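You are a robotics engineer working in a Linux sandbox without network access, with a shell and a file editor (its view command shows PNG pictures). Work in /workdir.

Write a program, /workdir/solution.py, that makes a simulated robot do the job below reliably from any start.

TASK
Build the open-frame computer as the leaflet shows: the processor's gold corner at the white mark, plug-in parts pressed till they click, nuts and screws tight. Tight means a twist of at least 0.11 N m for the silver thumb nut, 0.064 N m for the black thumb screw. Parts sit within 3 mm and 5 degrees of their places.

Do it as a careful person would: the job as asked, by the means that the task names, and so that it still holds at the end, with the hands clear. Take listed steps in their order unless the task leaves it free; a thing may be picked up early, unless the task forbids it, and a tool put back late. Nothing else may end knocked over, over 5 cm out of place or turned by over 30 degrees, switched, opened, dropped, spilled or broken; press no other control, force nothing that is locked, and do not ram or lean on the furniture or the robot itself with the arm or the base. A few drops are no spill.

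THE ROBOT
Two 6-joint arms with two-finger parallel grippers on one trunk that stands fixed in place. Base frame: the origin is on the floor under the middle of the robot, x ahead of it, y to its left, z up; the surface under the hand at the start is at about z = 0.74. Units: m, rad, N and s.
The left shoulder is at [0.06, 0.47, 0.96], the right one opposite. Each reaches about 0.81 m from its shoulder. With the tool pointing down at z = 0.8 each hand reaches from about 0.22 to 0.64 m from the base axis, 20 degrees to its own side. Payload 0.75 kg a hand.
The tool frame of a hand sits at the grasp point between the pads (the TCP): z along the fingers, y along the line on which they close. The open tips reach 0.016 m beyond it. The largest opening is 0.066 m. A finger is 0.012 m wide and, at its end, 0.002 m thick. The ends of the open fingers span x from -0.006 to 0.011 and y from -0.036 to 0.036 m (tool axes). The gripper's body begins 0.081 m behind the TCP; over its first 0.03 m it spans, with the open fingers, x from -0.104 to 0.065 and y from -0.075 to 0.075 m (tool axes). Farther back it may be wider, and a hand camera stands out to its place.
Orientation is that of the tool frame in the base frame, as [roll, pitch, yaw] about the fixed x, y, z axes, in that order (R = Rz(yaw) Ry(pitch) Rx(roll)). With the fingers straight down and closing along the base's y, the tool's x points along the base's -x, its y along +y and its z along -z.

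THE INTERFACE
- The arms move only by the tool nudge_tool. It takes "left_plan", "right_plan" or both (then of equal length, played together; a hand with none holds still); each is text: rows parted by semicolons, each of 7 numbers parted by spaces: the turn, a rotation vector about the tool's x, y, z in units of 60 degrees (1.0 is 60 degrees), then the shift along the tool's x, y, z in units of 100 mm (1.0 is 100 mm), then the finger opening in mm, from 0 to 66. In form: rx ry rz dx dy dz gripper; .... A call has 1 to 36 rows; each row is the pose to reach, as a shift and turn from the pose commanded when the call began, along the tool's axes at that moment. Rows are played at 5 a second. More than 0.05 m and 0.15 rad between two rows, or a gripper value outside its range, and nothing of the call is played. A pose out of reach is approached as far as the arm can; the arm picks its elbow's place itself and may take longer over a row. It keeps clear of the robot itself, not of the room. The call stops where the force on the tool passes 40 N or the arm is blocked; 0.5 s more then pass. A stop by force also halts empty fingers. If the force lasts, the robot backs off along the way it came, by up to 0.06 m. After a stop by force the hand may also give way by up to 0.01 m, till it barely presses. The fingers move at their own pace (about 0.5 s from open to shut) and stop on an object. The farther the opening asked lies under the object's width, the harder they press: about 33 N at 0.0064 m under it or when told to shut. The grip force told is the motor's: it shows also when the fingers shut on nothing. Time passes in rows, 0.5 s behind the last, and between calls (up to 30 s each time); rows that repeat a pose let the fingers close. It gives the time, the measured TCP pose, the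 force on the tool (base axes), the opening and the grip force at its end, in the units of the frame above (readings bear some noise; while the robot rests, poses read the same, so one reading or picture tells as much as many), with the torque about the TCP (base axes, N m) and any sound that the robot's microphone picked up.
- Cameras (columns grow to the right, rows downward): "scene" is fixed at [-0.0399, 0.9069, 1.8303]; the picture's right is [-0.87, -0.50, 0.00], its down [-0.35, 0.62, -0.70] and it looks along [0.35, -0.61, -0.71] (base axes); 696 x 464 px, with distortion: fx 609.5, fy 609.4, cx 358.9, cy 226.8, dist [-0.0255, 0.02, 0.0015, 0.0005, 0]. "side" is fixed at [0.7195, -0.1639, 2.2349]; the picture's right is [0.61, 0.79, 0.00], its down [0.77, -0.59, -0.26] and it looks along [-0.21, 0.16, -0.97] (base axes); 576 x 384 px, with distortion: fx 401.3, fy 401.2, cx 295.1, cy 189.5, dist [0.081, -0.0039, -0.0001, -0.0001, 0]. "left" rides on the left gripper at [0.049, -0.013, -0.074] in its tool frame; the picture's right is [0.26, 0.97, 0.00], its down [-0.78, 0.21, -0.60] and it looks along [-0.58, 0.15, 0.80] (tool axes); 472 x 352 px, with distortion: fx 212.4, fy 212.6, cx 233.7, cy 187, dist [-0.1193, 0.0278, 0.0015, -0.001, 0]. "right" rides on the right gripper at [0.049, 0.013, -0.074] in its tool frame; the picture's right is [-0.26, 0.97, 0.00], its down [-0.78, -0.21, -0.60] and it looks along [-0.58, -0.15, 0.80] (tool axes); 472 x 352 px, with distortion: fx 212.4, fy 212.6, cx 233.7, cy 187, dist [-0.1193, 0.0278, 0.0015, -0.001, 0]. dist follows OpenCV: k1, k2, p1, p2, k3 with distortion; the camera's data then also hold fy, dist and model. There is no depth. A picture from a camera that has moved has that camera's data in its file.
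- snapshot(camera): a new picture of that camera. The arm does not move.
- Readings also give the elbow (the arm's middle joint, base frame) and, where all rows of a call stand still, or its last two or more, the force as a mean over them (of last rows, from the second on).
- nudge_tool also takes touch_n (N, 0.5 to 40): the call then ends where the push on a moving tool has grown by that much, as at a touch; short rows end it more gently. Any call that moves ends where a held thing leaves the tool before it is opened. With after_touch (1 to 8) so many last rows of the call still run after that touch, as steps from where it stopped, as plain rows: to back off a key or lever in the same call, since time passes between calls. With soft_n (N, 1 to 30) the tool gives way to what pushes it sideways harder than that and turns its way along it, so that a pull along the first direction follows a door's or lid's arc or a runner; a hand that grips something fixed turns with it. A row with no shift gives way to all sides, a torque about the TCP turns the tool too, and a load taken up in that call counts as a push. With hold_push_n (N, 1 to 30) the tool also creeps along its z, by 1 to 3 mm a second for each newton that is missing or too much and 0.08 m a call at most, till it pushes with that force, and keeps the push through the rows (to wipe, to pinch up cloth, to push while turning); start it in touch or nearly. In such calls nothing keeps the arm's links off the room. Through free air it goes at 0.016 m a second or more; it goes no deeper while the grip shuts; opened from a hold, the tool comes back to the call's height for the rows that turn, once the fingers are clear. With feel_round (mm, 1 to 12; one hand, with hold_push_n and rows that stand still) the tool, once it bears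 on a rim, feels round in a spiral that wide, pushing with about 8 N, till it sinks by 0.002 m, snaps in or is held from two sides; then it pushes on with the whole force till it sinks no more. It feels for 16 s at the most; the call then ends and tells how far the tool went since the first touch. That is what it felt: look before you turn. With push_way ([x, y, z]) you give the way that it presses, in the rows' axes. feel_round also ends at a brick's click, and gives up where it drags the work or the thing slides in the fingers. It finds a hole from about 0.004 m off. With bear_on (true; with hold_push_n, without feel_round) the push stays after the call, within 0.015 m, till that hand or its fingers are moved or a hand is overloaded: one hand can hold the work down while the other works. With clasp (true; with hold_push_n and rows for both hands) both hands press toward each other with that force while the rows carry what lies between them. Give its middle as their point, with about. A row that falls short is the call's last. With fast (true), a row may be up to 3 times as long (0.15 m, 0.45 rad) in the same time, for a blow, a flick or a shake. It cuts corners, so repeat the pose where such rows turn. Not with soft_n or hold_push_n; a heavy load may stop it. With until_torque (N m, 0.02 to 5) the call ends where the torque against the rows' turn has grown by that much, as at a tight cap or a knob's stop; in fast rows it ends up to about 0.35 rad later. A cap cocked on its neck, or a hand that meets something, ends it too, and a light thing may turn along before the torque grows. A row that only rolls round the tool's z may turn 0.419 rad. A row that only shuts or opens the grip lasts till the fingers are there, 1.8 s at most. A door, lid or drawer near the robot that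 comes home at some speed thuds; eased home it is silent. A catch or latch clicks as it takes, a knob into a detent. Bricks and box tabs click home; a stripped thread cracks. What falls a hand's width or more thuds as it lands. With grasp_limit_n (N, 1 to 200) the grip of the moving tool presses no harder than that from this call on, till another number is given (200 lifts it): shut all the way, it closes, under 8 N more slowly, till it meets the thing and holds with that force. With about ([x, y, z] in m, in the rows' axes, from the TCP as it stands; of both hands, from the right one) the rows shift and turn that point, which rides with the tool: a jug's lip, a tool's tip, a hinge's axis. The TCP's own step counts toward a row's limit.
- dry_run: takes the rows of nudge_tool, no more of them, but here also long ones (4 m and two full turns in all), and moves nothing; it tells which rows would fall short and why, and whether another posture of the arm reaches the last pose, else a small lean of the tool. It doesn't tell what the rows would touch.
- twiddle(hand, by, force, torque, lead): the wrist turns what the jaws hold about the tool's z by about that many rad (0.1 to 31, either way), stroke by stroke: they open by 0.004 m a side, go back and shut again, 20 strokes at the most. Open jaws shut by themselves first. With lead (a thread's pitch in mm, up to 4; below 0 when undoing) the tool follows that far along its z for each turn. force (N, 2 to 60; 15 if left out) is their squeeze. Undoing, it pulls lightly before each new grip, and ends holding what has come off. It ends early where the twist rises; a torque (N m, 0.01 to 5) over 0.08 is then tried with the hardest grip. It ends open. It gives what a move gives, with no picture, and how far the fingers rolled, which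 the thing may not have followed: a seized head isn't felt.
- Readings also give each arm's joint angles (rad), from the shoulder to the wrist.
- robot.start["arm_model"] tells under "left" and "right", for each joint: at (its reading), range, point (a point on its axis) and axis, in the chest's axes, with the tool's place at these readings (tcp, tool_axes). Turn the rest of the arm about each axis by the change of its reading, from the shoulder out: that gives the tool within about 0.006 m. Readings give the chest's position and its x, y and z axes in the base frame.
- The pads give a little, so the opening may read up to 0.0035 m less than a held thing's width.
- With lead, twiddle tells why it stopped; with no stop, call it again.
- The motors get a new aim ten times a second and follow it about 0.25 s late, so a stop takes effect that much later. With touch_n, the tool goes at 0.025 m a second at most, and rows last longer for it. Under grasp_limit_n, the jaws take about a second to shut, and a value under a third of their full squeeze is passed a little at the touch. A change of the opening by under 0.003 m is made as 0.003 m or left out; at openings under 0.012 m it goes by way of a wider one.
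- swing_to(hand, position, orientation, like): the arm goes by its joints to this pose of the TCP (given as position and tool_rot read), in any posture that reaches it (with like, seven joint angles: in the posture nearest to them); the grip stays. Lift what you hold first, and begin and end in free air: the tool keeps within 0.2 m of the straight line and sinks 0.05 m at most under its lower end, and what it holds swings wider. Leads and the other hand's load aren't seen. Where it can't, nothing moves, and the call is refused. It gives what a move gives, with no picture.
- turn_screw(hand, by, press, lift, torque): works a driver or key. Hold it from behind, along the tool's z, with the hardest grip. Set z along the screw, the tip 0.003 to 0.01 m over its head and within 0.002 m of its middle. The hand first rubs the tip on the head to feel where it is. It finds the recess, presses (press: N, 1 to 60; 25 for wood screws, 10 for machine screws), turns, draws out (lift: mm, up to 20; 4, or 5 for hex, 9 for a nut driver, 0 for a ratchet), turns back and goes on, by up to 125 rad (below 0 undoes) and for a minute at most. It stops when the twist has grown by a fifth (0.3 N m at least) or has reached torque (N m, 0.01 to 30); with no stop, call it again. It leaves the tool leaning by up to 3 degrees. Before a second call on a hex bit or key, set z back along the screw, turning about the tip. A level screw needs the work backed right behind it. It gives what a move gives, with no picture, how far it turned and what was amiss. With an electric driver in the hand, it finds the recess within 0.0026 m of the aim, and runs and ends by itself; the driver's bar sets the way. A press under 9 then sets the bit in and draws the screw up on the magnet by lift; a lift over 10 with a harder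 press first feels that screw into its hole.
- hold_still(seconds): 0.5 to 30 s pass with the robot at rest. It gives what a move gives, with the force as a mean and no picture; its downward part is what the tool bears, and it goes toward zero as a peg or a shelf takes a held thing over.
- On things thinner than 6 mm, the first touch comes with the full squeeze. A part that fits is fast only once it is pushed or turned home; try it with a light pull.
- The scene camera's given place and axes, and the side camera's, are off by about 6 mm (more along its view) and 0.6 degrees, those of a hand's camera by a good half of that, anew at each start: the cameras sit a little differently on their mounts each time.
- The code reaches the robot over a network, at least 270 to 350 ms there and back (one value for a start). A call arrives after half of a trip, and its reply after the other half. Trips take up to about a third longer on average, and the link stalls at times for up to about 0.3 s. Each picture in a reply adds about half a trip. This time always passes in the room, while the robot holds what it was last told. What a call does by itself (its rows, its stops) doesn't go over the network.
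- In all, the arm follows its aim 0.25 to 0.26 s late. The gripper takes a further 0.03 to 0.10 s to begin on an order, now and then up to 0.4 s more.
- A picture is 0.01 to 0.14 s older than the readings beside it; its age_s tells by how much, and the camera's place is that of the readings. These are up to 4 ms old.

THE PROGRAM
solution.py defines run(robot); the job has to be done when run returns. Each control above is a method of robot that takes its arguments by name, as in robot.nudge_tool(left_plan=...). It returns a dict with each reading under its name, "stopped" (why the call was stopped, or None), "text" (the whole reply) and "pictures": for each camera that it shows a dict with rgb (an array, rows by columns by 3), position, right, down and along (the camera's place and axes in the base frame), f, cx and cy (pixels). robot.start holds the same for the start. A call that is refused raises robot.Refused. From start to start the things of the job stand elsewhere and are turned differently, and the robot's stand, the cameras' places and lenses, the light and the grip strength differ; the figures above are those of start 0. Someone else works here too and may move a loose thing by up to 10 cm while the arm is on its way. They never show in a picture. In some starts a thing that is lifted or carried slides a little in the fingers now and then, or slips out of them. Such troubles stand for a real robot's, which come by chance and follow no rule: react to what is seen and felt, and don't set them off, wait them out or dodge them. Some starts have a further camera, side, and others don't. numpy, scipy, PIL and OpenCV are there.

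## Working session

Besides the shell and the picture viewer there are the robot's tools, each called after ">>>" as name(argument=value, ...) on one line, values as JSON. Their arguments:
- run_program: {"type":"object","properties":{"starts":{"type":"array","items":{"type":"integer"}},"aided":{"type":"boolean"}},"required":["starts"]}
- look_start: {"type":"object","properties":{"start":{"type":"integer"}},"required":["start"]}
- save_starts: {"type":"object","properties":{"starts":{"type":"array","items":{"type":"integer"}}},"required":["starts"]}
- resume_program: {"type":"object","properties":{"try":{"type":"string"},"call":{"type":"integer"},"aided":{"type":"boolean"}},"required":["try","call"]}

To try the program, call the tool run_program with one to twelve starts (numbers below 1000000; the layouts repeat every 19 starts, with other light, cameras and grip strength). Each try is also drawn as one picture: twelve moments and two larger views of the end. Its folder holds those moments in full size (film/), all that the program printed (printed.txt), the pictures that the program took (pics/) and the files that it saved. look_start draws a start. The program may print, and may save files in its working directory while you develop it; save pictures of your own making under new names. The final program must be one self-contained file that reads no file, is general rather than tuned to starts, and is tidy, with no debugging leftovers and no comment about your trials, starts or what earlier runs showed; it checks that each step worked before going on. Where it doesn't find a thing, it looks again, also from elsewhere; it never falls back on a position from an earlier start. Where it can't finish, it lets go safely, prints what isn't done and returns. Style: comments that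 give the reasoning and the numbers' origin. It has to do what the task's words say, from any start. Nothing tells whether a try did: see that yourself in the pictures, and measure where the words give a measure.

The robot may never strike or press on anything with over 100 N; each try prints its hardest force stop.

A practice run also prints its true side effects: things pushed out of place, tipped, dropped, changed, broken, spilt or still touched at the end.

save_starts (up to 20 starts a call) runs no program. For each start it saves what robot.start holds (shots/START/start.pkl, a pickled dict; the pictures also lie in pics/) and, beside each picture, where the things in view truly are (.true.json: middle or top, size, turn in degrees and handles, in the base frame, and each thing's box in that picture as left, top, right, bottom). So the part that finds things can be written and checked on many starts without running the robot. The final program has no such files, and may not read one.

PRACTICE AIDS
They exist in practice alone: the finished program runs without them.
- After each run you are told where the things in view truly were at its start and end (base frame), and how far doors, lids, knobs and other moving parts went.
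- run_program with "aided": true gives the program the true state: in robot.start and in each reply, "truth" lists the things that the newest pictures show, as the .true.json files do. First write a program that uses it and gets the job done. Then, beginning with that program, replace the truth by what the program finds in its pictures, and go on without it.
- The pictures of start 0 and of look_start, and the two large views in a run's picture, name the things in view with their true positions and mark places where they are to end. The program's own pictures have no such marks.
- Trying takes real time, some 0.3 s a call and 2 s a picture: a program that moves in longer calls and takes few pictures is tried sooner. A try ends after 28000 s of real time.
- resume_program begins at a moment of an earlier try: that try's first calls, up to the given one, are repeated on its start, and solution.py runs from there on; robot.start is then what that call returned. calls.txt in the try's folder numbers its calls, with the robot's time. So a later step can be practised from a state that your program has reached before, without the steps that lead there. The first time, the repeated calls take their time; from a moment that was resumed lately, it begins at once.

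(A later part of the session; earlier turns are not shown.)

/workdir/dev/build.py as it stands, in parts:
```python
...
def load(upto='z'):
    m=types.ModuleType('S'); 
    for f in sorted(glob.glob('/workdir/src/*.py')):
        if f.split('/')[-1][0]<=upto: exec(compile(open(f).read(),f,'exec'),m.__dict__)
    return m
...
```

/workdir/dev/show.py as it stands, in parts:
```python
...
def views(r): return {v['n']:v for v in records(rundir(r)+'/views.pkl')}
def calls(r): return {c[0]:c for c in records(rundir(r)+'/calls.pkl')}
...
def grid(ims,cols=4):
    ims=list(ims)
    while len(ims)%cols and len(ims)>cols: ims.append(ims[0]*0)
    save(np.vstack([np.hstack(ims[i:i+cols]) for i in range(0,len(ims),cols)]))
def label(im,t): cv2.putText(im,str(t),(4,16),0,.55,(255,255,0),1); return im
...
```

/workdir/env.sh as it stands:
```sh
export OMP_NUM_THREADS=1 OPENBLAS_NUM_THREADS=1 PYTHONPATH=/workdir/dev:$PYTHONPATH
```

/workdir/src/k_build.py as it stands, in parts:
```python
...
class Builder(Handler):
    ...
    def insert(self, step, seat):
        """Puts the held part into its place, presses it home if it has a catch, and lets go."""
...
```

```bash
cd /workdir; . ./env.sh; cat > dev/tr.py <<'E'
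"""tr.py RUN name [from to] : truth changes"""
import sys,pickle,glob
def records(f):
    with open(f,'rb') as h:
        while True:
            try: yield pickle.load(h)
            except EOFError: return
r=sys.argv[1]; d=glob.glob(f'/workdir/runs/*{r.split("_")[0]}_start{r.split("_")[1]}')[0]
lo,hi=(int(sys.argv[3]),int(sys.argv[4])) if len(sys.argv)>3 else (0,1e9)
last=None
for c in records(d+'/calls.pkl'):
    if not lo<=c[0]<=hi: continue
    T=[t for t in c[3].get('truth') or [] if any(w in t['name'] for w in sys.argv[2].split(','))and 'holder' not in t['name']]
    s=' | '.join(sorted({f"{t['name'][:6]} {t['centre']} {t['yaw']:.0f} {t['tilt']} {t.get('foot_top_z')}" for t in T}))
    if s and s!=last: print(c[0],c[1][:5],s); last=s
E
python3 dev/tr.py 22_97 memory 130 340 | cut -c1-170; python3 dev/tr.py 22_103 memory 415 900| cut -c1-170
```

```text
130 nudge memory [0.359, 0.029, 0.803] 91 2 [0.783, 0.823] | memory [0.362, 0.183, 0.765] -90 0 [0.746, 0.785]
132 nudge memory [0.361, 0.03, 0.796] 90 2 [0.777, 0.816] | memory [0.362, 0.183, 0.765] -90 0 [0.746, 0.785]
133 snaps memory [0.361, 0.03, 0.796] 90 2 [0.776, 0.816] | memory [0.362, 0.183, 0.765] -90 0 [0.746, 0.785]
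135 nudge memory [0.36, 0.03, 0.785] 90 2 [0.765, 0.806] | memory [0.362, 0.183, 0.765] -90 0 [0.746, 0.785]
136 nudge memory [0.36, 0.03, 0.785] 90 2 [0.764, 0.805] | memory [0.362, 0.183, 0.765] -90 0 [0.746, 0.785]
142 nudge memory [0.36, 0.03, 0.784] 90 2 [0.763, 0.804] | memory [0.362, 0.183, 0.765] -90 0 [0.746, 0.785]
143 nudge memory [0.36, 0.03, 0.783] 90 2 [0.763, 0.804] | memory [0.362, 0.183, 0.765] -90 0 [0.746, 0.785]
144 nudge memory [0.36, 0.03, 0.779] 90 1 [0.76, 0.799] | memory [0.362, 0.183, 0.765] -90 0 [0.746, 0.785]
145 nudge memory [0.36, 0.03, 0.779] 90 2 [0.76, 0.799] | memory [0.362, 0.183, 0.765] -90 0 [0.746, 0.785]
160 nudge memory [0.36, 0.03, 0.779] 90 2 [0.76, 0.799] | memory [0.362, 0.184, 0.766] -90 1 [0.746, 0.786]
161 nudge memory [0.36, 0.03, 0.779] 90 2 [0.76, 0.799] | memory [0.363, 0.181, 0.804] -90 1 [0.784, 0.824]
163 nudge memory [0.355, 0.054, 0.823] -89 6 [0.797, 0.85] | memory [0.36, 0.03, 0.779] 90 2 [0.76, 0.799]
164 nudge memory [0.356, 0.054, 0.823] -89 6 [0.797, 0.85] | memory [0.36, 0.03, 0.779] 90 2 [0.76, 0.799]
167 nudge memory [0.36, 0.03, 0.779] 90 2 [0.76, 0.799] | memory [0.36, 0.056, 0.803] -90 2 [0.783, 0.824]
169 nudge memory [0.359, 0.056, 0.798] -90 2 [0.778, 0.819] | memory [0.36, 0.03, 0.779] 90 2 [0.76, 0.799]
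172 nudge memory [0.359, 0.056, 0.796] -90 2 [0.775, 0.816] | memory [0.36, 0.03, 0.779] 90 2 [0.76, 0.799]
174 nudge memory [0.36, 0.03, 0.779] 90 2 [0.76, 0.799] | memory [0.36, 0.056, 0.796] -90 2 [0.776, 0.816]
175 nudge memory [0.36, 0.03, 0.779] 90 2 [0.76, 0.799] | memory [0.36, 0.055, 0.789] -90 1 [0.769, 0.808]
176 nudge memory [0.358, 0.06, 0.785] -90 2 [0.765, 0.805] | memory [0.36, 0.03, 0.779] 90 1 [0.76, 0.799]
177 nudge memory [0.36, 0.03, 0.779] 90 1 [0.76, 0.799] | memory [0.36, 0.057, 0.784] -90 2 [0.765, 0.804]
184 nudge memory [0.36, 0.03, 0.779] 90 1 [0.76, 0.799] | memory [0.36, 0.056, 0.783] -90 1 [0.763, 0.803]
191 nudge memory [0.36, 0.029, 0.779] 90 3 [0.76, 0.799] | memory [0.36, 0.056, 0.783] -90 1 [0.763, 0.803]
219 nudge memory [0.36, 0.029, 0.779] 90 3 [0.76, 0.799] | memory [0.36, 0.057, 0.783] -90 0 [0.763, 0.803]
221 nudge memory [0.36, 0.029, 0.779] 90 3 [0.76, 0.799] | memory [0.36, 0.057, 0.783] -90 1 [0.763, 0.803]
230 nudge memory [0.36, 0.029, 0.779] 90 3 [0.76, 0.799] | memory [0.36, 0.057, 0.783] -90 2 [0.763, 0.803]
233 nudge memory [0.36, 0.029, 0.779] 90 3 [0.76, 0.799] | memory [0.36, 0.058, 0.783] -90 3 [0.763, 0.803]
243 nudge memory [0.36, 0.029, 0.779] 90 3 [0.76, 0.799] | memory [0.36, 0.058, 0.784] -89 1 [0.763, 0.805]
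244 nudge memory [0.36, 0.029, 0.779] 90 3 [0.76, 0.799] | memory [0.36, 0.057, 0.818] -90 1 [0.798, 0.839]
246 nudge memory [0.358, 0.054, 0.821] -90 3 [0.8, 0.841] | memory [0.36, 0.029, 0.779] 90 3 [0.76, 0.799]
247 nudge memory [0.358, 0.054, 0.821] -90 3 [0.801, 0.841] | memory [0.36, 0.029, 0.779] 90 3 [0.76, 0.799]
248 snaps memory [0.359, 0.053, 0.821] -90 3 [0.801, 0.841] | memory [0.36, 0.029, 0.779] 90 3 [0.76, 0.799]
250 nudge memory [0.36, 0.029, 0.779] 90 3 [0.76, 0.799] | memory [0.36, 0.053, 0.802] -90 2 [0.782, 0.822]
252 nudge memory [0.36, 0.029, 0.779] 90 3 [0.76, 0.799] | memory [0.36, 0.058, 0.794] -90 3 [0.774, 0.815]
254 nudge memory [0.36, 0.029, 0.779] 90 3 [0.76, 0.799] | memory [0.36, 0.057, 0.795] -90 3 [0.774, 0.816]
255 nudge memory [0.36, 0.029, 0.779] 90 3 [0.76, 0.799] | memory [0.361, 0.057, 0.796] -90 3 [0.775, 0.816]
257 nudge memory [0.36, 0.029, 0.779] 90 3 [0.76, 0.799] | memory [0.36, 0.055, 0.787] -90 2 [0.766, 0.807]
258 nudge memory [0.36, 0.029, 0.779] 90 3 [0.76, 0.799] | memory [0.36, 0.056, 0.785] -90 2 [0.764, 0.806]
260 nudge memory [0.36, 0.029, 0.779] 90 3 [0.76, 0.799] | memory [0.36, 0.056, 0.785] -90 2 [0.765, 0.806]
261 nudge memory [0.36, 0.029, 0.779] 90 3 [0.76, 0.799] | memory [0.36, 0.056, 0.785] -89 2 [0.765, 0.805]
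264 nudge memory [0.36, 0.029, 0.779] 90 3 [0.76, 0.799] | memory [0.36, 0.056, 0.784] -90 2 [0.764, 0.804]
265 nudge memory [0.36, 0.029, 0.779] 90 3 [0.76, 0.799] | memory [0.36, 0.056, 0.784] -90 2 [0.764, 0.803]
266 nudge memory [0.36, 0.029, 0.779] 90 3 [0.76, 0.799] | memory [0.36, 0.056, 0.783] -90 2 [0.762, 0.803]
271 snaps memory [0.36, 0.029, 0.779] 90 3 [0.76, 0.799] | memory [0.36, 0.056, 0.783] -90 2 [0.763, 0.803]
272 nudge memory [0.36, 0.029, 0.779] 90 5 [0.76, 0.799] | memory [0.36, 0.056, 0.783] -90 2 [0.763, 0.803]
284 nudge memory [0.36, 0.029, 0.779] 90 5 [0.76, 0.799] | memory [0.36, 0.056, 0.783] -90 3 [0.762, 0.803]
285 nudge memory [0.36, 0.029, 0.779] 90 5 [0.76, 0.799] | memory [0.36, 0.056, 0.783] -90 4 [0.762, 0.803]
286 nudge memory [0.36, 0.029, 0.779] 90 5 [0.76, 0.799] | memory [0.36, 0.057, 0.783] -90 1 [0.763, 0.803]
287 nudge memory [0.36, 0.029, 0.779] 90 5 [0.76, 0.799] | memory [0.36, 0.056, 0.783] -90 1 [0.763, 0.803]
288 nudge memory [0.36, 0.029, 0.779] 90 5 [0.76, 0.799] | memory [0.36, 0.057, 0.783] -90 1 [0.763, 0.803]
415 snaps memory [0.36, 0.078, 0.798] -90 1 [0.778, 0.818] | memory [0.362, 0.232, 0.765] -90 0 [0.746, 0.785]
416 nudge memory [0.358, 0.079, 0.801] -90 1 [0.781, 0.821] | memory [0.362, 0.232, 0.765] -90 0 [0.746, 0.785]
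417 nudge memory [0.358, 0.08, 0.8] -90 1 [0.78, 0.82] | memory [0.362, 0.232, 0.765] -90 0 [0.746, 0.785]
419 nudge memory [0.36, 0.08, 0.787] -90 1 [0.767, 0.806] | memory [0.362, 0.232, 0.765] -90 0 [0.746, 0.785]
420 nudge memory [0.36, 0.081, 0.785] -90 1 [0.766, 0.805] | memory [0.362, 0.232, 0.765] -90 0 [0.746, 0.785]
421 nudge memory [0.36, 0.081, 0.785] -90 1 [0.765, 0.805] | memory [0.362, 0.232, 0.765] -90 0 [0.746, 0.785]
422 nudge memory [0.36, 0.081, 0.786] -90 1 [0.766, 0.806] | memory [0.362, 0.232, 0.765] -90 0 [0.746, 0.785]
423 nudge memory [0.36, 0.081, 0.785] -89 1 [0.765, 0.805] | memory [0.362, 0.232, 0.765] -90 0 [0.746, 0.785]
426 nudge memory [0.36, 0.081, 0.785] -89 1 [0.764, 0.805] | memory [0.362, 0.232, 0.765] -90 0 [0.746, 0.785]
427 nudge memory [0.36, 0.081, 0.784] -90 1 [0.763, 0.804] | memory [0.362, 0.232, 0.765] -90 0 [0.746, 0.785]
429 nudge memory [0.36, 0.081, 0.783] -89 1 [0.763, 0.804] | memory [0.362, 0.232, 0.765] -90 0 [0.746, 0.785]
448 nudge memory [0.36, 0.081, 0.783] -89 2 [0.762, 0.804] | memory [0.362, 0.232, 0.765] -90 0 [0.746, 0.785]
449 nudge memory [0.36, 0.082, 0.783] -89 4 [0.762, 0.804] | memory [0.362, 0.232, 0.765] -90 0 [0.746, 0.785]
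450 nudge memory [0.36, 0.082, 0.783] -89 6 [0.762, 0.804] | memory [0.362, 0.232, 0.765] -90 0 [0.746, 0.785]
451 nudge memory [0.36, 0.083, 0.782] -89 8 [0.761, 0.804] | memory [0.362, 0.232, 0.765] -90 0 [0.746, 0.785]
452 nudge memory [0.36, 0.083, 0.782] -89 8 [0.761, 0.803] | memory [0.362, 0.232, 0.765] -90 0 [0.746, 0.785]
473 nudge memory [0.36, 0.084, 0.782] -90 10 [0.761, 0.804] | memory [0.362, 0.232, 0.765] -90 0 [0.746, 0.785]
474 nudge memory [0.36, 0.082, 0.819] -90 10 [0.797, 0.84] | memory [0.362, 0.232, 0.765] -90 0 [0.746, 0.785]
475 snaps memory [0.36, 0.083, 0.819] -90 10 [0.797, 0.84] | memory [0.362, 0.232, 0.765] -90 0 [0.746, 0.785]
476 nudge memory [0.358, 0.077, 0.82] -90 2 [0.8, 0.841] | memory [0.362, 0.232, 0.765] -90 0 [0.746, 0.785]
477 nudge memory [0.358, 0.077, 0.82] -90 2 [0.799, 0.841] | memory [0.362, 0.232, 0.765] -90 0 [0.746, 0.785]
480 nudge memory [0.359, 0.081, 0.802] -90 2 [0.782, 0.822] | memory [0.362, 0.232, 0.765] -90 0 [0.746, 0.785]
482 nudge memory [0.359, 0.08, 0.798] -90 2 [0.778, 0.818] | memory [0.362, 0.232, 0.765] -90 0 [0.746, 0.785]
484 snaps memory [0.359, 0.079, 0.798] -90 2 [0.778, 0.818] | memory [0.362, 0.232, 0.765] -90 0 [0.746, 0.785]
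485 nudge memory [0.36, 0.079, 0.786] -90 2 [0.766, 0.805] | memory [0.362, 0.232, 0.765] -90 0 [0.746, 0.785]
488 nudge memory [0.36, 0.079, 0.784] -90 2 [0.764, 0.804] | memory [0.362, 0.232, 0.765] -90 0 [0.746, 0.785]
489 nudge memory [0.36, 0.079, 0.784] -90 2 [0.764, 0.803] | memory [0.362, 0.232, 0.765] -90 0 [0.746, 0.785]
490 nudge memory [0.36, 0.08, 0.779] -90 2 [0.76, 0.799] | memory [0.362, 0.232, 0.765] -90 0 [0.746, 0.785]
506 nudge memory [0.36, 0.08, 0.779] -90 2 [0.76, 0.799] | memory [0.362, 0.232, 0.766] -90 2 [0.746, 0.785]
507 nudge memory [0.36, 0.08, 0.779] -90 2 [0.76, 0.799] | memory [0.364, 0.232, 0.804] -90 2 [0.784, 0.824]
509 nudge memory [0.36, 0.08, 0.779] -90 2 [0.76, 0.799] | memory [0.36, 0.103, 0.825] -89 7 [0.798, 0.852]
510 nudge memory [0.36, 0.08, 0.779] -90 2 [0.76, 0.799] | memory [0.36, 0.102, 0.825] -89 7 [0.798, 0.852]
513 nudge memory [0.36, 0.08, 0.779] -90 2 [0.76, 0.799] | memory [0.36, 0.106, 0.799] -90 1 [0.779, 0.819]
516 nudge memory [0.356, 0.105, 0.785] -89 1 [0.765, 0.805] | memory [0.36, 0.08, 0.779] -90 2 [0.76, 0.799]
517 nudge memory [0.36, 0.08, 0.779] -90 2 [0.76, 0.799] | memory [0.36, 0.105, 0.785] -89 1 [0.765, 0.805]
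518 nudge memory [0.36, 0.08, 0.779] -90 2 [0.76, 0.799] | memory [0.36, 0.105, 0.785] -89 1 [0.765, 0.806]
519 nudge memory [0.36, 0.08, 0.779] -90 2 [0.76, 0.799] | memory [0.36, 0.106, 0.785] -89 1 [0.765, 0.806]
520 nudge memory [0.36, 0.08, 0.779] -90 2 [0.76, 0.799] | memory [0.36, 0.106, 0.786] -89 1 [0.765, 0.806]
523 nudge memory [0.36, 0.08, 0.779] -90 2 [0.76, 0.799] | memory [0.36, 0.106, 0.785] -90 1 [0.765, 0.805]
524 nudge memory [0.36, 0.08, 0.779] -90 2 [0.76, 0.799] | memory [0.36, 0.106, 0.784] -90 1 [0.764, 0.804]
525 nudge memory [0.36, 0.08, 0.779] -90 2 [0.76, 0.799] | memory [0.36, 0.106, 0.782] -90 1 [0.763, 0.802]
526 nudge memory [0.36, 0.08, 0.779] -90 2 [0.76, 0.799] | memory [0.36, 0.106, 0.779] -90 1 [0.76, 0.799]
584 nudge memory [0.36, 0.08, 0.779] -90 2 [0.76, 0.799] | memory [0.36, 0.106, 0.779] -90 0 [0.76, 0.799]
```

```bash
cd /workdir; cat src/f_arm.py src/h_moves.py
```

```text
# ----------------------------------------------------------------------------------------------
# An arm: its kinematics, where its hand truly is, and how to make its soft joints go somewhere.
# ----------------------------------------------------------------------------------------------

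class Trouble(Exception):
    """A step did not work."""


class Stopped(Trouble):
    """A move ended early."""


class Link:
    """Passes calls on to the robot. It keeps track of the catches heard to take (1) or let go (-1), and of parts that slip out."""

    def __init__(self, robot):
        self.robot, self.start, self.catches, self.slips = robot, robot.start, [], 0

    def call(self, control, **arguments):
        try:
            reply = getattr(self.robot, control)(**arguments)
        except self.robot.Refused as refusal:
            raise Trouble(f'the robot refused a move: {refusal}') from refusal
        self.catches += [-1 if sound == 'pop' else 1 for sound in re.findall('snap|click|pop', str(reply.get('heard')))]
        self.slips += 'left the tool' in str(reply.get('stopped'))
        return reply

    def clicked(self, since):
        return self.catches[since:][-1:] == [1]


class Arm:
    # From robot.start['arm_model']: the upper arm is 0.3 m long with a 0.0595 m crank, the forearm
    # 0.3 m, and the TCP lies 0.2 m beyond the wrist. The joints are waist, shoulder, elbow, forearm
    # roll, wrist bend and wrist roll.
    UPPER, CRANK, FORE, HAND = np.hypot(0.0595, 0.3), np.arctan2(0.0595, 0.3), 0.3, 0.2
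    OPEN = 66 * MM
    # Their ranges, less a margin; the elbow and the wrist are also kept from going straight.
    LOW = np.array([-1.9, -1.7, 0.5, -2.95, 0.25, -2.95])
    HIGH = np.array([1.9, 1.15, 2.9, 2.95, 2.1, 2.95])
    # Measured on the joints (rad): how far each gives for 1 N m, and the half width of its friction.
    # The signs let the joints' shares of a wobble largely cancel at the hand.
    GIVE = np.array([9, 7, 9, 25, 22, 55]) * 1e-3
    FRICTION = np.array([8, 18, -18, -10, 10, -10]) * 1e-3
    # Fitted to the rest positions across the workspace: each joint's sag for the upper arm, forearm and hand.
    SAG = np.array([[0, 52, 0, 0, 0, 0], [0, 43, 37, 0, 0, 0], [0, 3, 4, 8.5, 6.7, 0]]) * 1e-3

    def __init__(self, link, side, belief):
        self.link, self.side, self.belief = link, side, belief
        self.sign = 1 if side == 'left' else -1
        self.shoulder = np.array([0.06, 0.47 * self.sign, 0.96])
        self.held, self.grasp, self.slips, self.reply = None, 0, 0, link.start
        self.q = self.ik(self.reading())
        self.width, self.opening = link.start[side + '_width'], self.OPEN
        # The readings are off mainly by a steady angle at each joint; the rest changes with the posture.
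        self.offsets = belief.new(np.zeros(6), np.diag((np.array([1.2, 1.2, 1.2, 2.5, 1.8, 2.5]) * DEG) ** 2))
        self.rest = belief.new(np.zeros(6), REST)
        self.mount = belief.new(inv(self.reading()) @ camera_pose(link.start['pictures'][side]), spread(3, 0.4))
        self.command = self.fk(self.q - self.sag(self.q))

    def links(self, q):
        """For joint angles: the turns of the waist, the forearm, the rolled forearm and the tool; the elbow, the wrist."""
        q = np.moveaxis(q, -1, 0)
        waist = spin(2, q[0])
        fore = waist @ spin(1, q[1] + q[2])
        rolled = fore @ spin(2, q[3])
        elbow = self.shoulder + (waist @ spin(1, q[1] + self.CRANK))[..., 2] * self.UPPER
        return waist, fore, rolled, rolled @ spin(1, q[4]) @ spin(2, q[5]), elbow, elbow + fore[..., 2] * self.FORE

    def fk(self, q):
        *_, tool, _, wrist = self.links(q)
        return pose(tool, wrist + tool[..., 2] * self.HAND)

    def ik(self, T):
        """The elbow-up posture; a pose out of reach gets a straight elbow, which is outside LOW."""
        w = T[..., :3, 3] - T[..., :3, 2] * self.HAND - self.shoulder
        bend = np.arccos(np.clip(((w ** 2).sum(-1) - self.UPPER ** 2 - self.FORE ** 2) / (2 * self.UPPER * self.FORE), -1, 1))
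        heading = np.arctan2(w[..., 1], w[..., 0])
        lean = (np.arctan2(np.hypot(w[..., 0], w[..., 1]), w[..., 2])
                - np.arctan2(self.FORE * np.sin(bend), self.UPPER + self.FORE * np.cos(bend)))
        M = (spin(2, heading) @ spin(1, lean + bend)).swapaxes(-1, -2) @ T[..., :3, :3]
        return np.stack([heading, lean - self.CRANK, bend + self.CRANK, np.arctan2(M[..., 1, 2], M[..., 0, 2]),
                         np.arccos(np.clip(M[..., 2, 2], -1, 1)), np.arctan2(M[..., 2, 1], -M[..., 2, 0])], -1)

    def jacobian(self, q):
        waist, fore, rolled, tool, elbow, wrist = self.links(q)
        axes = np.array([Z, waist[:, 1], waist[:, 1], fore[:, 2], rolled[:, 1], tool[:, 2]])
        levers = wrist + tool[:, 2] * self.HAND - [self.shoulder, self.shoulder, elbow, wrist, wrist, wrist]
        return np.vstack([np.cross(axes, levers).T, axes.T])

    def leeway(self, q):
        return np.minimum(q - self.LOW, self.HIGH - q).min(-1)

    def reading(self):
        return pose(Rotation.from_euler('xyz', self.reply[self.side + '_tool_rot']).as_matrix(),
                    self.reply[self.side + '_position'])

    def hand_at(self, q):
        """Where the hand truly is when the joints read q."""
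        return changed(self.fk(q + self.offsets.value), self.rest.value)

    def joints_for(self, hand):
        return self.ik(changed(hand, -self.rest.value)) - self.offsets.value

    @property
    def hand(self):
        return self.hand_at(self.q)

    @property
    def tip(self):
        return apply(self.hand, TIP)

    def errors(self, q):
        """How the hand's true pose depends on the filter's errors."""
        return self.jacobian(q) @ self.offsets.J + self.rest.J

    def carried(self, estimate, q):
        """The same for something that rides with the hand."""
        R = self.hand_at(q)[:3, :3]
        return lever(R @ estimate.value[:3, 3]) @ self.errors(q) + both(R) @ estimate.J

    def take(self, reply):
        """Takes in new readings. The unsteady part of the error is a new one after some 0.15 m or 0.6 rad."""
        before, self.reply = self.fk(self.q), reply
        self.q, self.width = self.ik(self.reading()), reply[self.side + '_width']
        step = change(before, self.reading())
        kept = np.exp(-norm(step[:3]) / 0.15 - norm(step[3:]) / 0.6)
        self.belief.redefine(self.rest, self.rest.value * kept, self.rest.J * kept, REST * (1 - kept ** 2))
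        if self.held:
            self.belief.loosen(self.held.estimate, spread(0.5, 0.7) * (1 - kept))

    def sag(self, q):
        """How far the joints rest beyond their command, under the weight of the arm and of what it holds."""
        *_, tool, elbow, wrist = self.links(q)
        J = self.jacobian(q)
        moments = np.cross([elbow - self.shoulder, wrist - elbow, tool[:, 2]], -Z) @ J[3:]
        sag = (self.SAG * moments).sum(0)
        if self.held:
            weight = -Z * 9.81 * self.held.part.mass
            arm = tool @ apply(self.held.estimate.value, self.held.part.centre)
            sag += self.GIVE * (J.T @ np.r_[weight, np.cross(arm, weight)])
        return sag

    def wobbling(self, rows, size, fade=6):
        """The rows with a wobble that fades out after them. It shakes each joint to the middle of its friction."""
        sizes = np.r_[np.ones(len(rows)), 1 - np.arange(1, fade + 1) / fade] * size
        return [*rows, *[rows[-1]] * fade] + self.FRICTION * (sizes * (-1) ** np.arange(len(sizes)))[:, None]

    def resync(self, share=1.0):
        """After a wobble in free air the joints rest at their command plus the sag, which tells what the command is."""
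        self.command = changed(self.command, share * change(self.command, self.fk(self.q - self.sag(self.q))))

    def play(self, joints, opening=None, **options):
        """Sends commanded joint angles as rows, 36 to a call."""
        self.opening = self.opening if opening is None else opening
        poses = [self.command]
        for T in self.fk(np.array(joints)):
            back = change(T, poses[-1])
            count = 1 + int(max(norm(back[:3]) / 0.049, norm(back[3:]) / 0.148))  # the longest row allowed
            poses += list(changed(T, np.arange(count)[::-1, None] / count * back))
        poses = np.array(poses[1:])
        for first in range(0, len(poses), 36):
            steps = inv(self.command) @ poses[first:first + 36]
            self.send(turn_of(steps[:, :3, :3]), steps[:, :3, 3], **options)

    def roll(self, angle, opening, step=0.41, **options):
        """Brings the fingers to an opening, then turns the wrist alone, by up to step in a row."""
        self.opening = opening
        turns = np.linspace(0, angle, int(abs(angle) / step) + 2)[:, None] * Z
        self.send(turns, 0 * turns, **options)

    def send(self, turns, shifts, **options):
        rows = np.c_[turns / (60 * DEG), shifts / 0.1, [round(self.opening / MM, 2)] * len(turns)]
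        plan = '; '.join(' '.join(f'{number:.6f}' for number in row) for row in rows)
        self.take(self.link.call('nudge_tool', **{self.side + '_plan': plan}, **options))
        self.command = self.command @ pose(turn(turns[-1]), shifts[-1])
        if self.reply['stopped']:
            self.command = self.reading()
            raise Stopped(self.reply['stopped'])
        if self.held and self.opening <= self.grasp and not self.holds():
            raise Trouble(f'the {self.held.kind} has slipped out')

    def holds(self):
        """Whether the fingers are still on what they took. For something as thin as a tab, the opening does not tell."""
        return self.width > self.grasp - 3.5 * MM if self.grasp > 4 * MM else self.slips == self.link.slips

    def hover(self):
        """Asks for just the pose that the arm is in, so that it pushes on nothing."""
        self.play([self.q - self.sag(self.q)])


# ----------------------------------------------------------------------------------------------
# Moving about: what is free, a way there, and rows that the soft joints follow closely.
# ----------------------------------------------------------------------------------------------

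LIMB = Shape(rod('hand', (0, 0), 38, (-30, 330), sides=8))


@functools.lru_cache(maxsize=8)
def hand_cloud(opening_mm):
    """Points on the hand, each with the room that it needs: the fingertips none, the far parts more."""
    finger = Shape(FINGER + PAD)
    tip, root = finger.cloud(4 * MM), finger.cloud(10 * MM)
    one = np.vstack([tip[tip[:, 2] > 0], root[root[:, 2] <= 0]]) + Y * opening_mm / 2 * MM
    points = np.vstack([one, one * [1, -1, 1], BODY.cloud(22 * MM)])
    return points, np.clip(-points[:, 2] * 0.06, 0, 8 * MM)


def effort(q):
    """A price for a posture: the arm is clumsy with a nearly straight elbow or wrist, and near its limits."""
    leeway = np.minimum(q - Arm.LOW, Arm.HIGH - q)
    return np.where(leeway.min(-1) > 0, np.exp(-np.maximum(leeway, 0) / 0.25) @ [1, 1, 1.5, 1, 1.5, 1], np.inf)


def travel(a, b):
    """About how many seconds lie between two postures."""
    return (np.abs(b - a) * [2.2, 2, 1.6, 1.4, 1.4, 1.4]).max(-1)


class Mover(Bench):
    SAFE = 18 * MM  # the room kept on the way, where the ends allow it

    def __init__(self, robot):
        super().__init__(robot)
        self.floor = TABLE + 0.15  # nothing on the bench is taller; lowered once the bench has been seen

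    def obstacles(self, arm, skip=(), other=True):
        found = [(STAND, np.eye(4))] + [(t.part.shape, t.T) for t in self.things.values() if t.found and t.arm is not arm and t not in skip]
        if other:
            other = self.other(arm)
            *_, elbow, wrist = other.links(other.q)
            found += [(BODY, other.hand), (fingers(round(other.width / MM)), other.hand),
                      *((LIMB, pose(aligning(Z, b - a), a)) for a, b in ((other.shoulder, elbow), (elbow, wrist)))]
        return found

    def room(self, points, needs, obstacles):
        """For each set of points: the least gap, less what each point needs, to the table and the obstacles."""
        flat = points.reshape(-1, 3).astype(np.float32)
        # There may be a wall beyond the ends of the stand.
        gap = np.minimum(np.minimum(flat[:, 2] - self.floor, 0.635 - np.abs(flat[:, 1])), Shape.REACH)
        for shape, T in obstacles:
            corners = apply(T, shape.outline)
            low, high = corners.min(0) - Shape.REACH, corners.max(0) + Shape.REACH
            near = np.nonzero(flat[:, 2] < high[2])[0]
            near = near[((flat[near] > low) & (flat[near] < high)).all(1)]
            if len(near):
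                gap[near] = np.minimum(gap[near], shape.gap(apply(inv(T), flat[near])))
        return (gap.reshape(points.shape[:-1]) - needs).min(-1)

    def hand_room(self, arm, q, opening, obstacles, load=None):
        """The same for the arm in each of these postures; load is more points that ride with the hand."""
        points, needs = hand_cloud(round(opening / MM))
        if load is not None:
            points, needs = np.vstack([points, load]), np.r_[needs, np.zeros(len(load))]
        points = apply(arm.hand_at(q), points)
        *_, elbow, wrist = arm.links(q)
        forearm = elbow[:, None] + np.linspace(0.3, 1, 8)[:, None] * (wrist - elbow)[:, None]
        # The hand must also miss its own upper arm.
        upper = (elbow - arm.shoulder)[:, None]
        offset = points[:, ::4] - arm.shoulder
        along = np.clip((offset * upper).sum(2, keepdims=True) / arm.UPPER ** 2, 0, 1)
        return np.minimum.reduce([self.room(points, needs, obstacles), self.room(forearm, 0, obstacles) * 3 - 60 * MM,
                                  np.linalg.norm(offset - along * upper, axis=2).min(1) - 60 * MM])

    def path_room(self, arm, path):
        load = apply(arm.held.estimate.value, arm.held.part.cloud) if arm.held else None
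        return self.hand_room(arm, path, arm.width, self.obstacles(arm), load)

    @staticmethod
    def through(postures, seconds=0.06):
        """Postures close together along straight lines in the joints."""
        return np.vstack([postures[:1]] + [np.linspace(a, b, int(travel(a, b) / seconds) + 2)[1:]
                                           for a, b in zip(postures, postures[1:])])

    def is_free(self, arm, postures, end_rooms, safe):
        for seconds in (0.35, 0.06):
            path = self.through(postures, seconds)
            gone = np.r_[0, np.cumsum(travel(path[:-1], path[1:]))]
            gained = np.maximum(np.array([gone, gone[-1] - gone]) - 0.25, 0) * 1.5 * safe
            wanted = np.minimum((end_rooms[:, None] + gained).min(0) - 2 * MM, safe)
            if (self.path_room(arm, path) < wanted).any():
                return False
        return True

    def rising(self, arm, q):
        """Postures 2 cm apart that take the hand up: aslant where something is close, and inward as far as the reach calls for."""
        heights, T = np.arange(0, 0.21, 0.02)[:, None, None], arm.fk(q)
        inward = unit((arm.shoulder - T[:3, 3]) * [1, 1, 0]) * np.arange(0, 0.2, 0.005)[:, None]
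        best = None
        for slant in (0 * X, *(rz(np.arange(0, 360, 45)) @ X / 2)):
            options = arm.ik(moved(T, Z * heights + slant * np.minimum(heights, 0.06) + inward))
            way = [q, *(np.clip(o[np.argmax(o[:, 2] > arm.LOW[2])], arm.LOW, arm.HIGH) for o in options[1:])]
            rooms = np.minimum(self.path_room(arm, self.through(way[:6], 0.08)[1:]), 12 * MM)
            if best is None or rooms.min() + rooms.mean() > best[0]:
                best = rooms.min() + rooms.mean(), way
            if (np.diff(rooms) > -0.5 * MM).all():
                break
        return best[1]

    def route(self, arm, goal):
        """Postures to pass on a free way to the goal: straight, else over the top, else by a random detour."""
        end_rooms = self.path_room(arm, np.array([arm.q, goal]))
        if self.is_free(arm, [arm.q, goal], end_rooms, self.SAFE):
            return [arm.q, goal]
        ups, downs = self.rising(arm, arm.q), self.rising(arm, goal)
        ways = [ups[:a + 1] + downs[b::-1] for a, b in itertools.product((0, 2, 4, 6, 10), repeat=2)]
        ways.sort(key=lambda way: travel(np.array(way[:-1]), np.array(way[1:])).sum())
        for a, b in RANDOM.integers(11, size=(40, 2)):
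            middle = (ups[a] + downs[b]) / 2 + RANDOM.normal(size=6) * [0.4, 0.3, 0.3, 0.5, 0.4, 0.5]
            ways.append([*ups[:a + 1], np.clip(middle, arm.LOW, arm.HIGH), *downs[b::-1]])
        for safe, way in itertools.product((self.SAFE, self.SAFE / 3, 0), ways):
            if self.is_free(arm, way, end_rooms, safe):
                return way
        raise Trouble('no free way for the arm')

    def follow(self, arm, path, speeds, opening=None, wobble=0):
        """Plays a fine path at these speeds (m a row). Each joint is led by its friction in the way that it goes."""
        poses = arm.fk(path)
        shift = np.linalg.norm(np.diff(poses[:, :3, 3], axis=0), axis=1)
        angle = np.linalg.norm(turn_of(poses[1:, :3, :3] @ poses[:-1, :3, :3].swapaxes(1, 2)), axis=1)
        time = np.maximum(np.maximum(shift / speeds, angle / np.minimum(0.11, speeds * 6)), travel(path[:-1], path[1:]) / 0.25)
        time = np.r_[0, np.cumsum(time + 1e-6)]
        ticks = np.linspace(0, time[-1], int(time[-1]) + 2)
        rows = np.stack([np.interp(ticks, time, joint) for joint in path.T], 1)
        lead = np.tanh(np.diff(rows, axis=0) / 1.5e-3) * np.abs(arm.FRICTION) * 0.75
        rows = [q - arm.sag(q) for q in rows[1:]]
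        if wobble:
            rows = arm.wobbling(rows, wobble)
        else:
            rows = [*(rows + lead), rows[-1] + lead[-1], rows[-1]]
        arm.play(rows, opening)

    def go(self, arm, goal, opening=None):
        """To a posture by a free way, slower where there is little room."""
        path = self.through(self.route(arm, goal))
        speeds = np.clip(self.path_room(arm, path)[1:] * 1.8, 10 * MM, 40 * MM)
        self.follow(arm, path, speeds, opening)

    def park(self, arm):
        """Folds an arm up over its own end of the bench."""
        goal = np.array([0.0, -0.55, 1.9, 0.0, 1.5, 0.0])
        if travel(arm.q, goal) > 0.1:
            self.go(arm, goal)

    def clear_for(self, arm, *places):
        """Takes the other arm away if it is near these places."""
        other = self.other(arm)
        if not other.held and min(norm((other.hand[:3, 3] - place)[:2]) for place in places) < 0.33:
            self.park(other)

    def note(self, *words):
        pass

    def slide(self, arm, hand, speed=12 * MM, opening=None, wobble=0):
        """Takes the hand straight to a pose."""
        step = change(arm.hand, hand)
        shares = np.linspace(0, 1, 3 + int(norm(step[:3]) / (4 * MM) + norm(step[3:]) / 0.03))
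        path = arm.joints_for(changed(arm.hand, shares[:, None] * step))
        if arm.leeway(path).min() < -0.15:
            raise Trouble('a straight move is out of reach')
        self.follow(arm, path, speed, opening, wobble)

    def viewpoint(self, arm, target, distance, elevations=(75, 60, 45), points=None, price=None, skip=None, avoid=()):
        """A posture that shows the target in the half of the picture that the fingers leave free."""
        azimuth, elevation, roll = (a.ravel() * DEG for a in np.meshgrid(np.arange(0, 360, 20), elevations, np.arange(0, 360, 20)))
        R = spin(2, azimuth) @ spin(1, np.pi / 2 + elevation) @ spin(2, roll)
        cameras = pose(R @ aligning([0, -0.25, 1], Z), target - R[..., 2] * distance)
        q = arm.joints_for(cameras @ inv(arm.mount.value))
        cost = effort(q) + 0.3 * travel(arm.q, q) + 0.3 * (elevations[0] * DEG - elevation) + (price(cameras) if price else 0)
        obstacles, best = self.obstacles(arm, [skip]), None
        order = np.argsort(cost)[:np.isfinite(cost).sum()]
        for first in range(0, len(order), 30):
            batch = order[first:first + 30]
            for k in batch[self.hand_room(arm, q[batch], arm.OPEN, self.obstacles(arm) + list(avoid)) > 15 * MM]:
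                hidden = 0 if points is None else self.hidden(cameras[k, :3, 3], points, obstacles)
                if best is None or cost[k] + 4 * hidden < best[0]:
                    best = cost[k] + 4 * hidden, q[k]
            if best and (best[0] < cost[batch[-1]] or first > 200):
                break
        if best is None:
            raise Trouble('no place to look from')
        return best[1]

    @staticmethod
    def hidden(eye, points, obstacles):
        """The share of the points that an eye cannot see."""
        covered = np.zeros(len(points), bool)
        for shape, T in obstacles:
            hit, depth, *_ = shape.cast(apply(inv(T), eye), (points - eye) @ T[:3, :3])
            covered[hit[depth < 0.96]] = True
        return covered.mean()
```

```bash
cd /workdir; . ./env.sh; python3 dev/show.py 22_97:128,129,165,166,180,181,189,190 "memory 2" 0 >/dev/null 2>&1; python3 - <<'E'
import sys; sys.path.insert(0,'dev')
from show import *
V=views('22_97'); print([(n,V[n]['side']) for n in V if 120<n<290])
ims=[]
for n in (128,140,165,180,189,193):
    if n not in V: continue
    im=V[n]['pic']['rgb'][::-1,::-1]
    im=cv2.resize((255*(im/255.)**(1/1.3)).astype(np.uint8),None,fx=1.5,fy=1.5,interpolation=cv2.INTER_CUBIC)
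    ims.append(label(np.ascontiguousarray(im),n))
grid(ims,2)
E
```

```text
[(125, 'left'), (128, 'right'), (129, 'left'), (131, 'left'), (133, 'left'), (134, 'right'), (140, 'right'), (141, 'left'), (151, 'left'), (153, 'left'), (155, 'left'), (157, 'left'), (162, 'left'), (165, 'right'), (166, 'left'), (168, 'left'), (170, 'left'), (171, 'right'), (173, 'left'), (180, 'right'), (181, 'left'), (189, 'right'), (190, 'left'), (193, 'right'), (194, 'left'), (203, 'right'), (206, 'left'), (208, 'left'), (211, 'left'), (213, 'left'), (215, 'left'), (224, 'left'), (226, 'left'), (236, 'left'), (238, 'left'), (240, 'left'), (242, 'left'), (245, 'left'), (248, 'right'), (249, 'left'), (251, 'left'), (253, 'left'), (256, 'right'), (262, 'right'), (263, 'left'), (270, 'right'), (271, 'left'), (274, 'right'), (275, 'left'), (278, 'left'), (280, 'left'), (282, 'left')]
```

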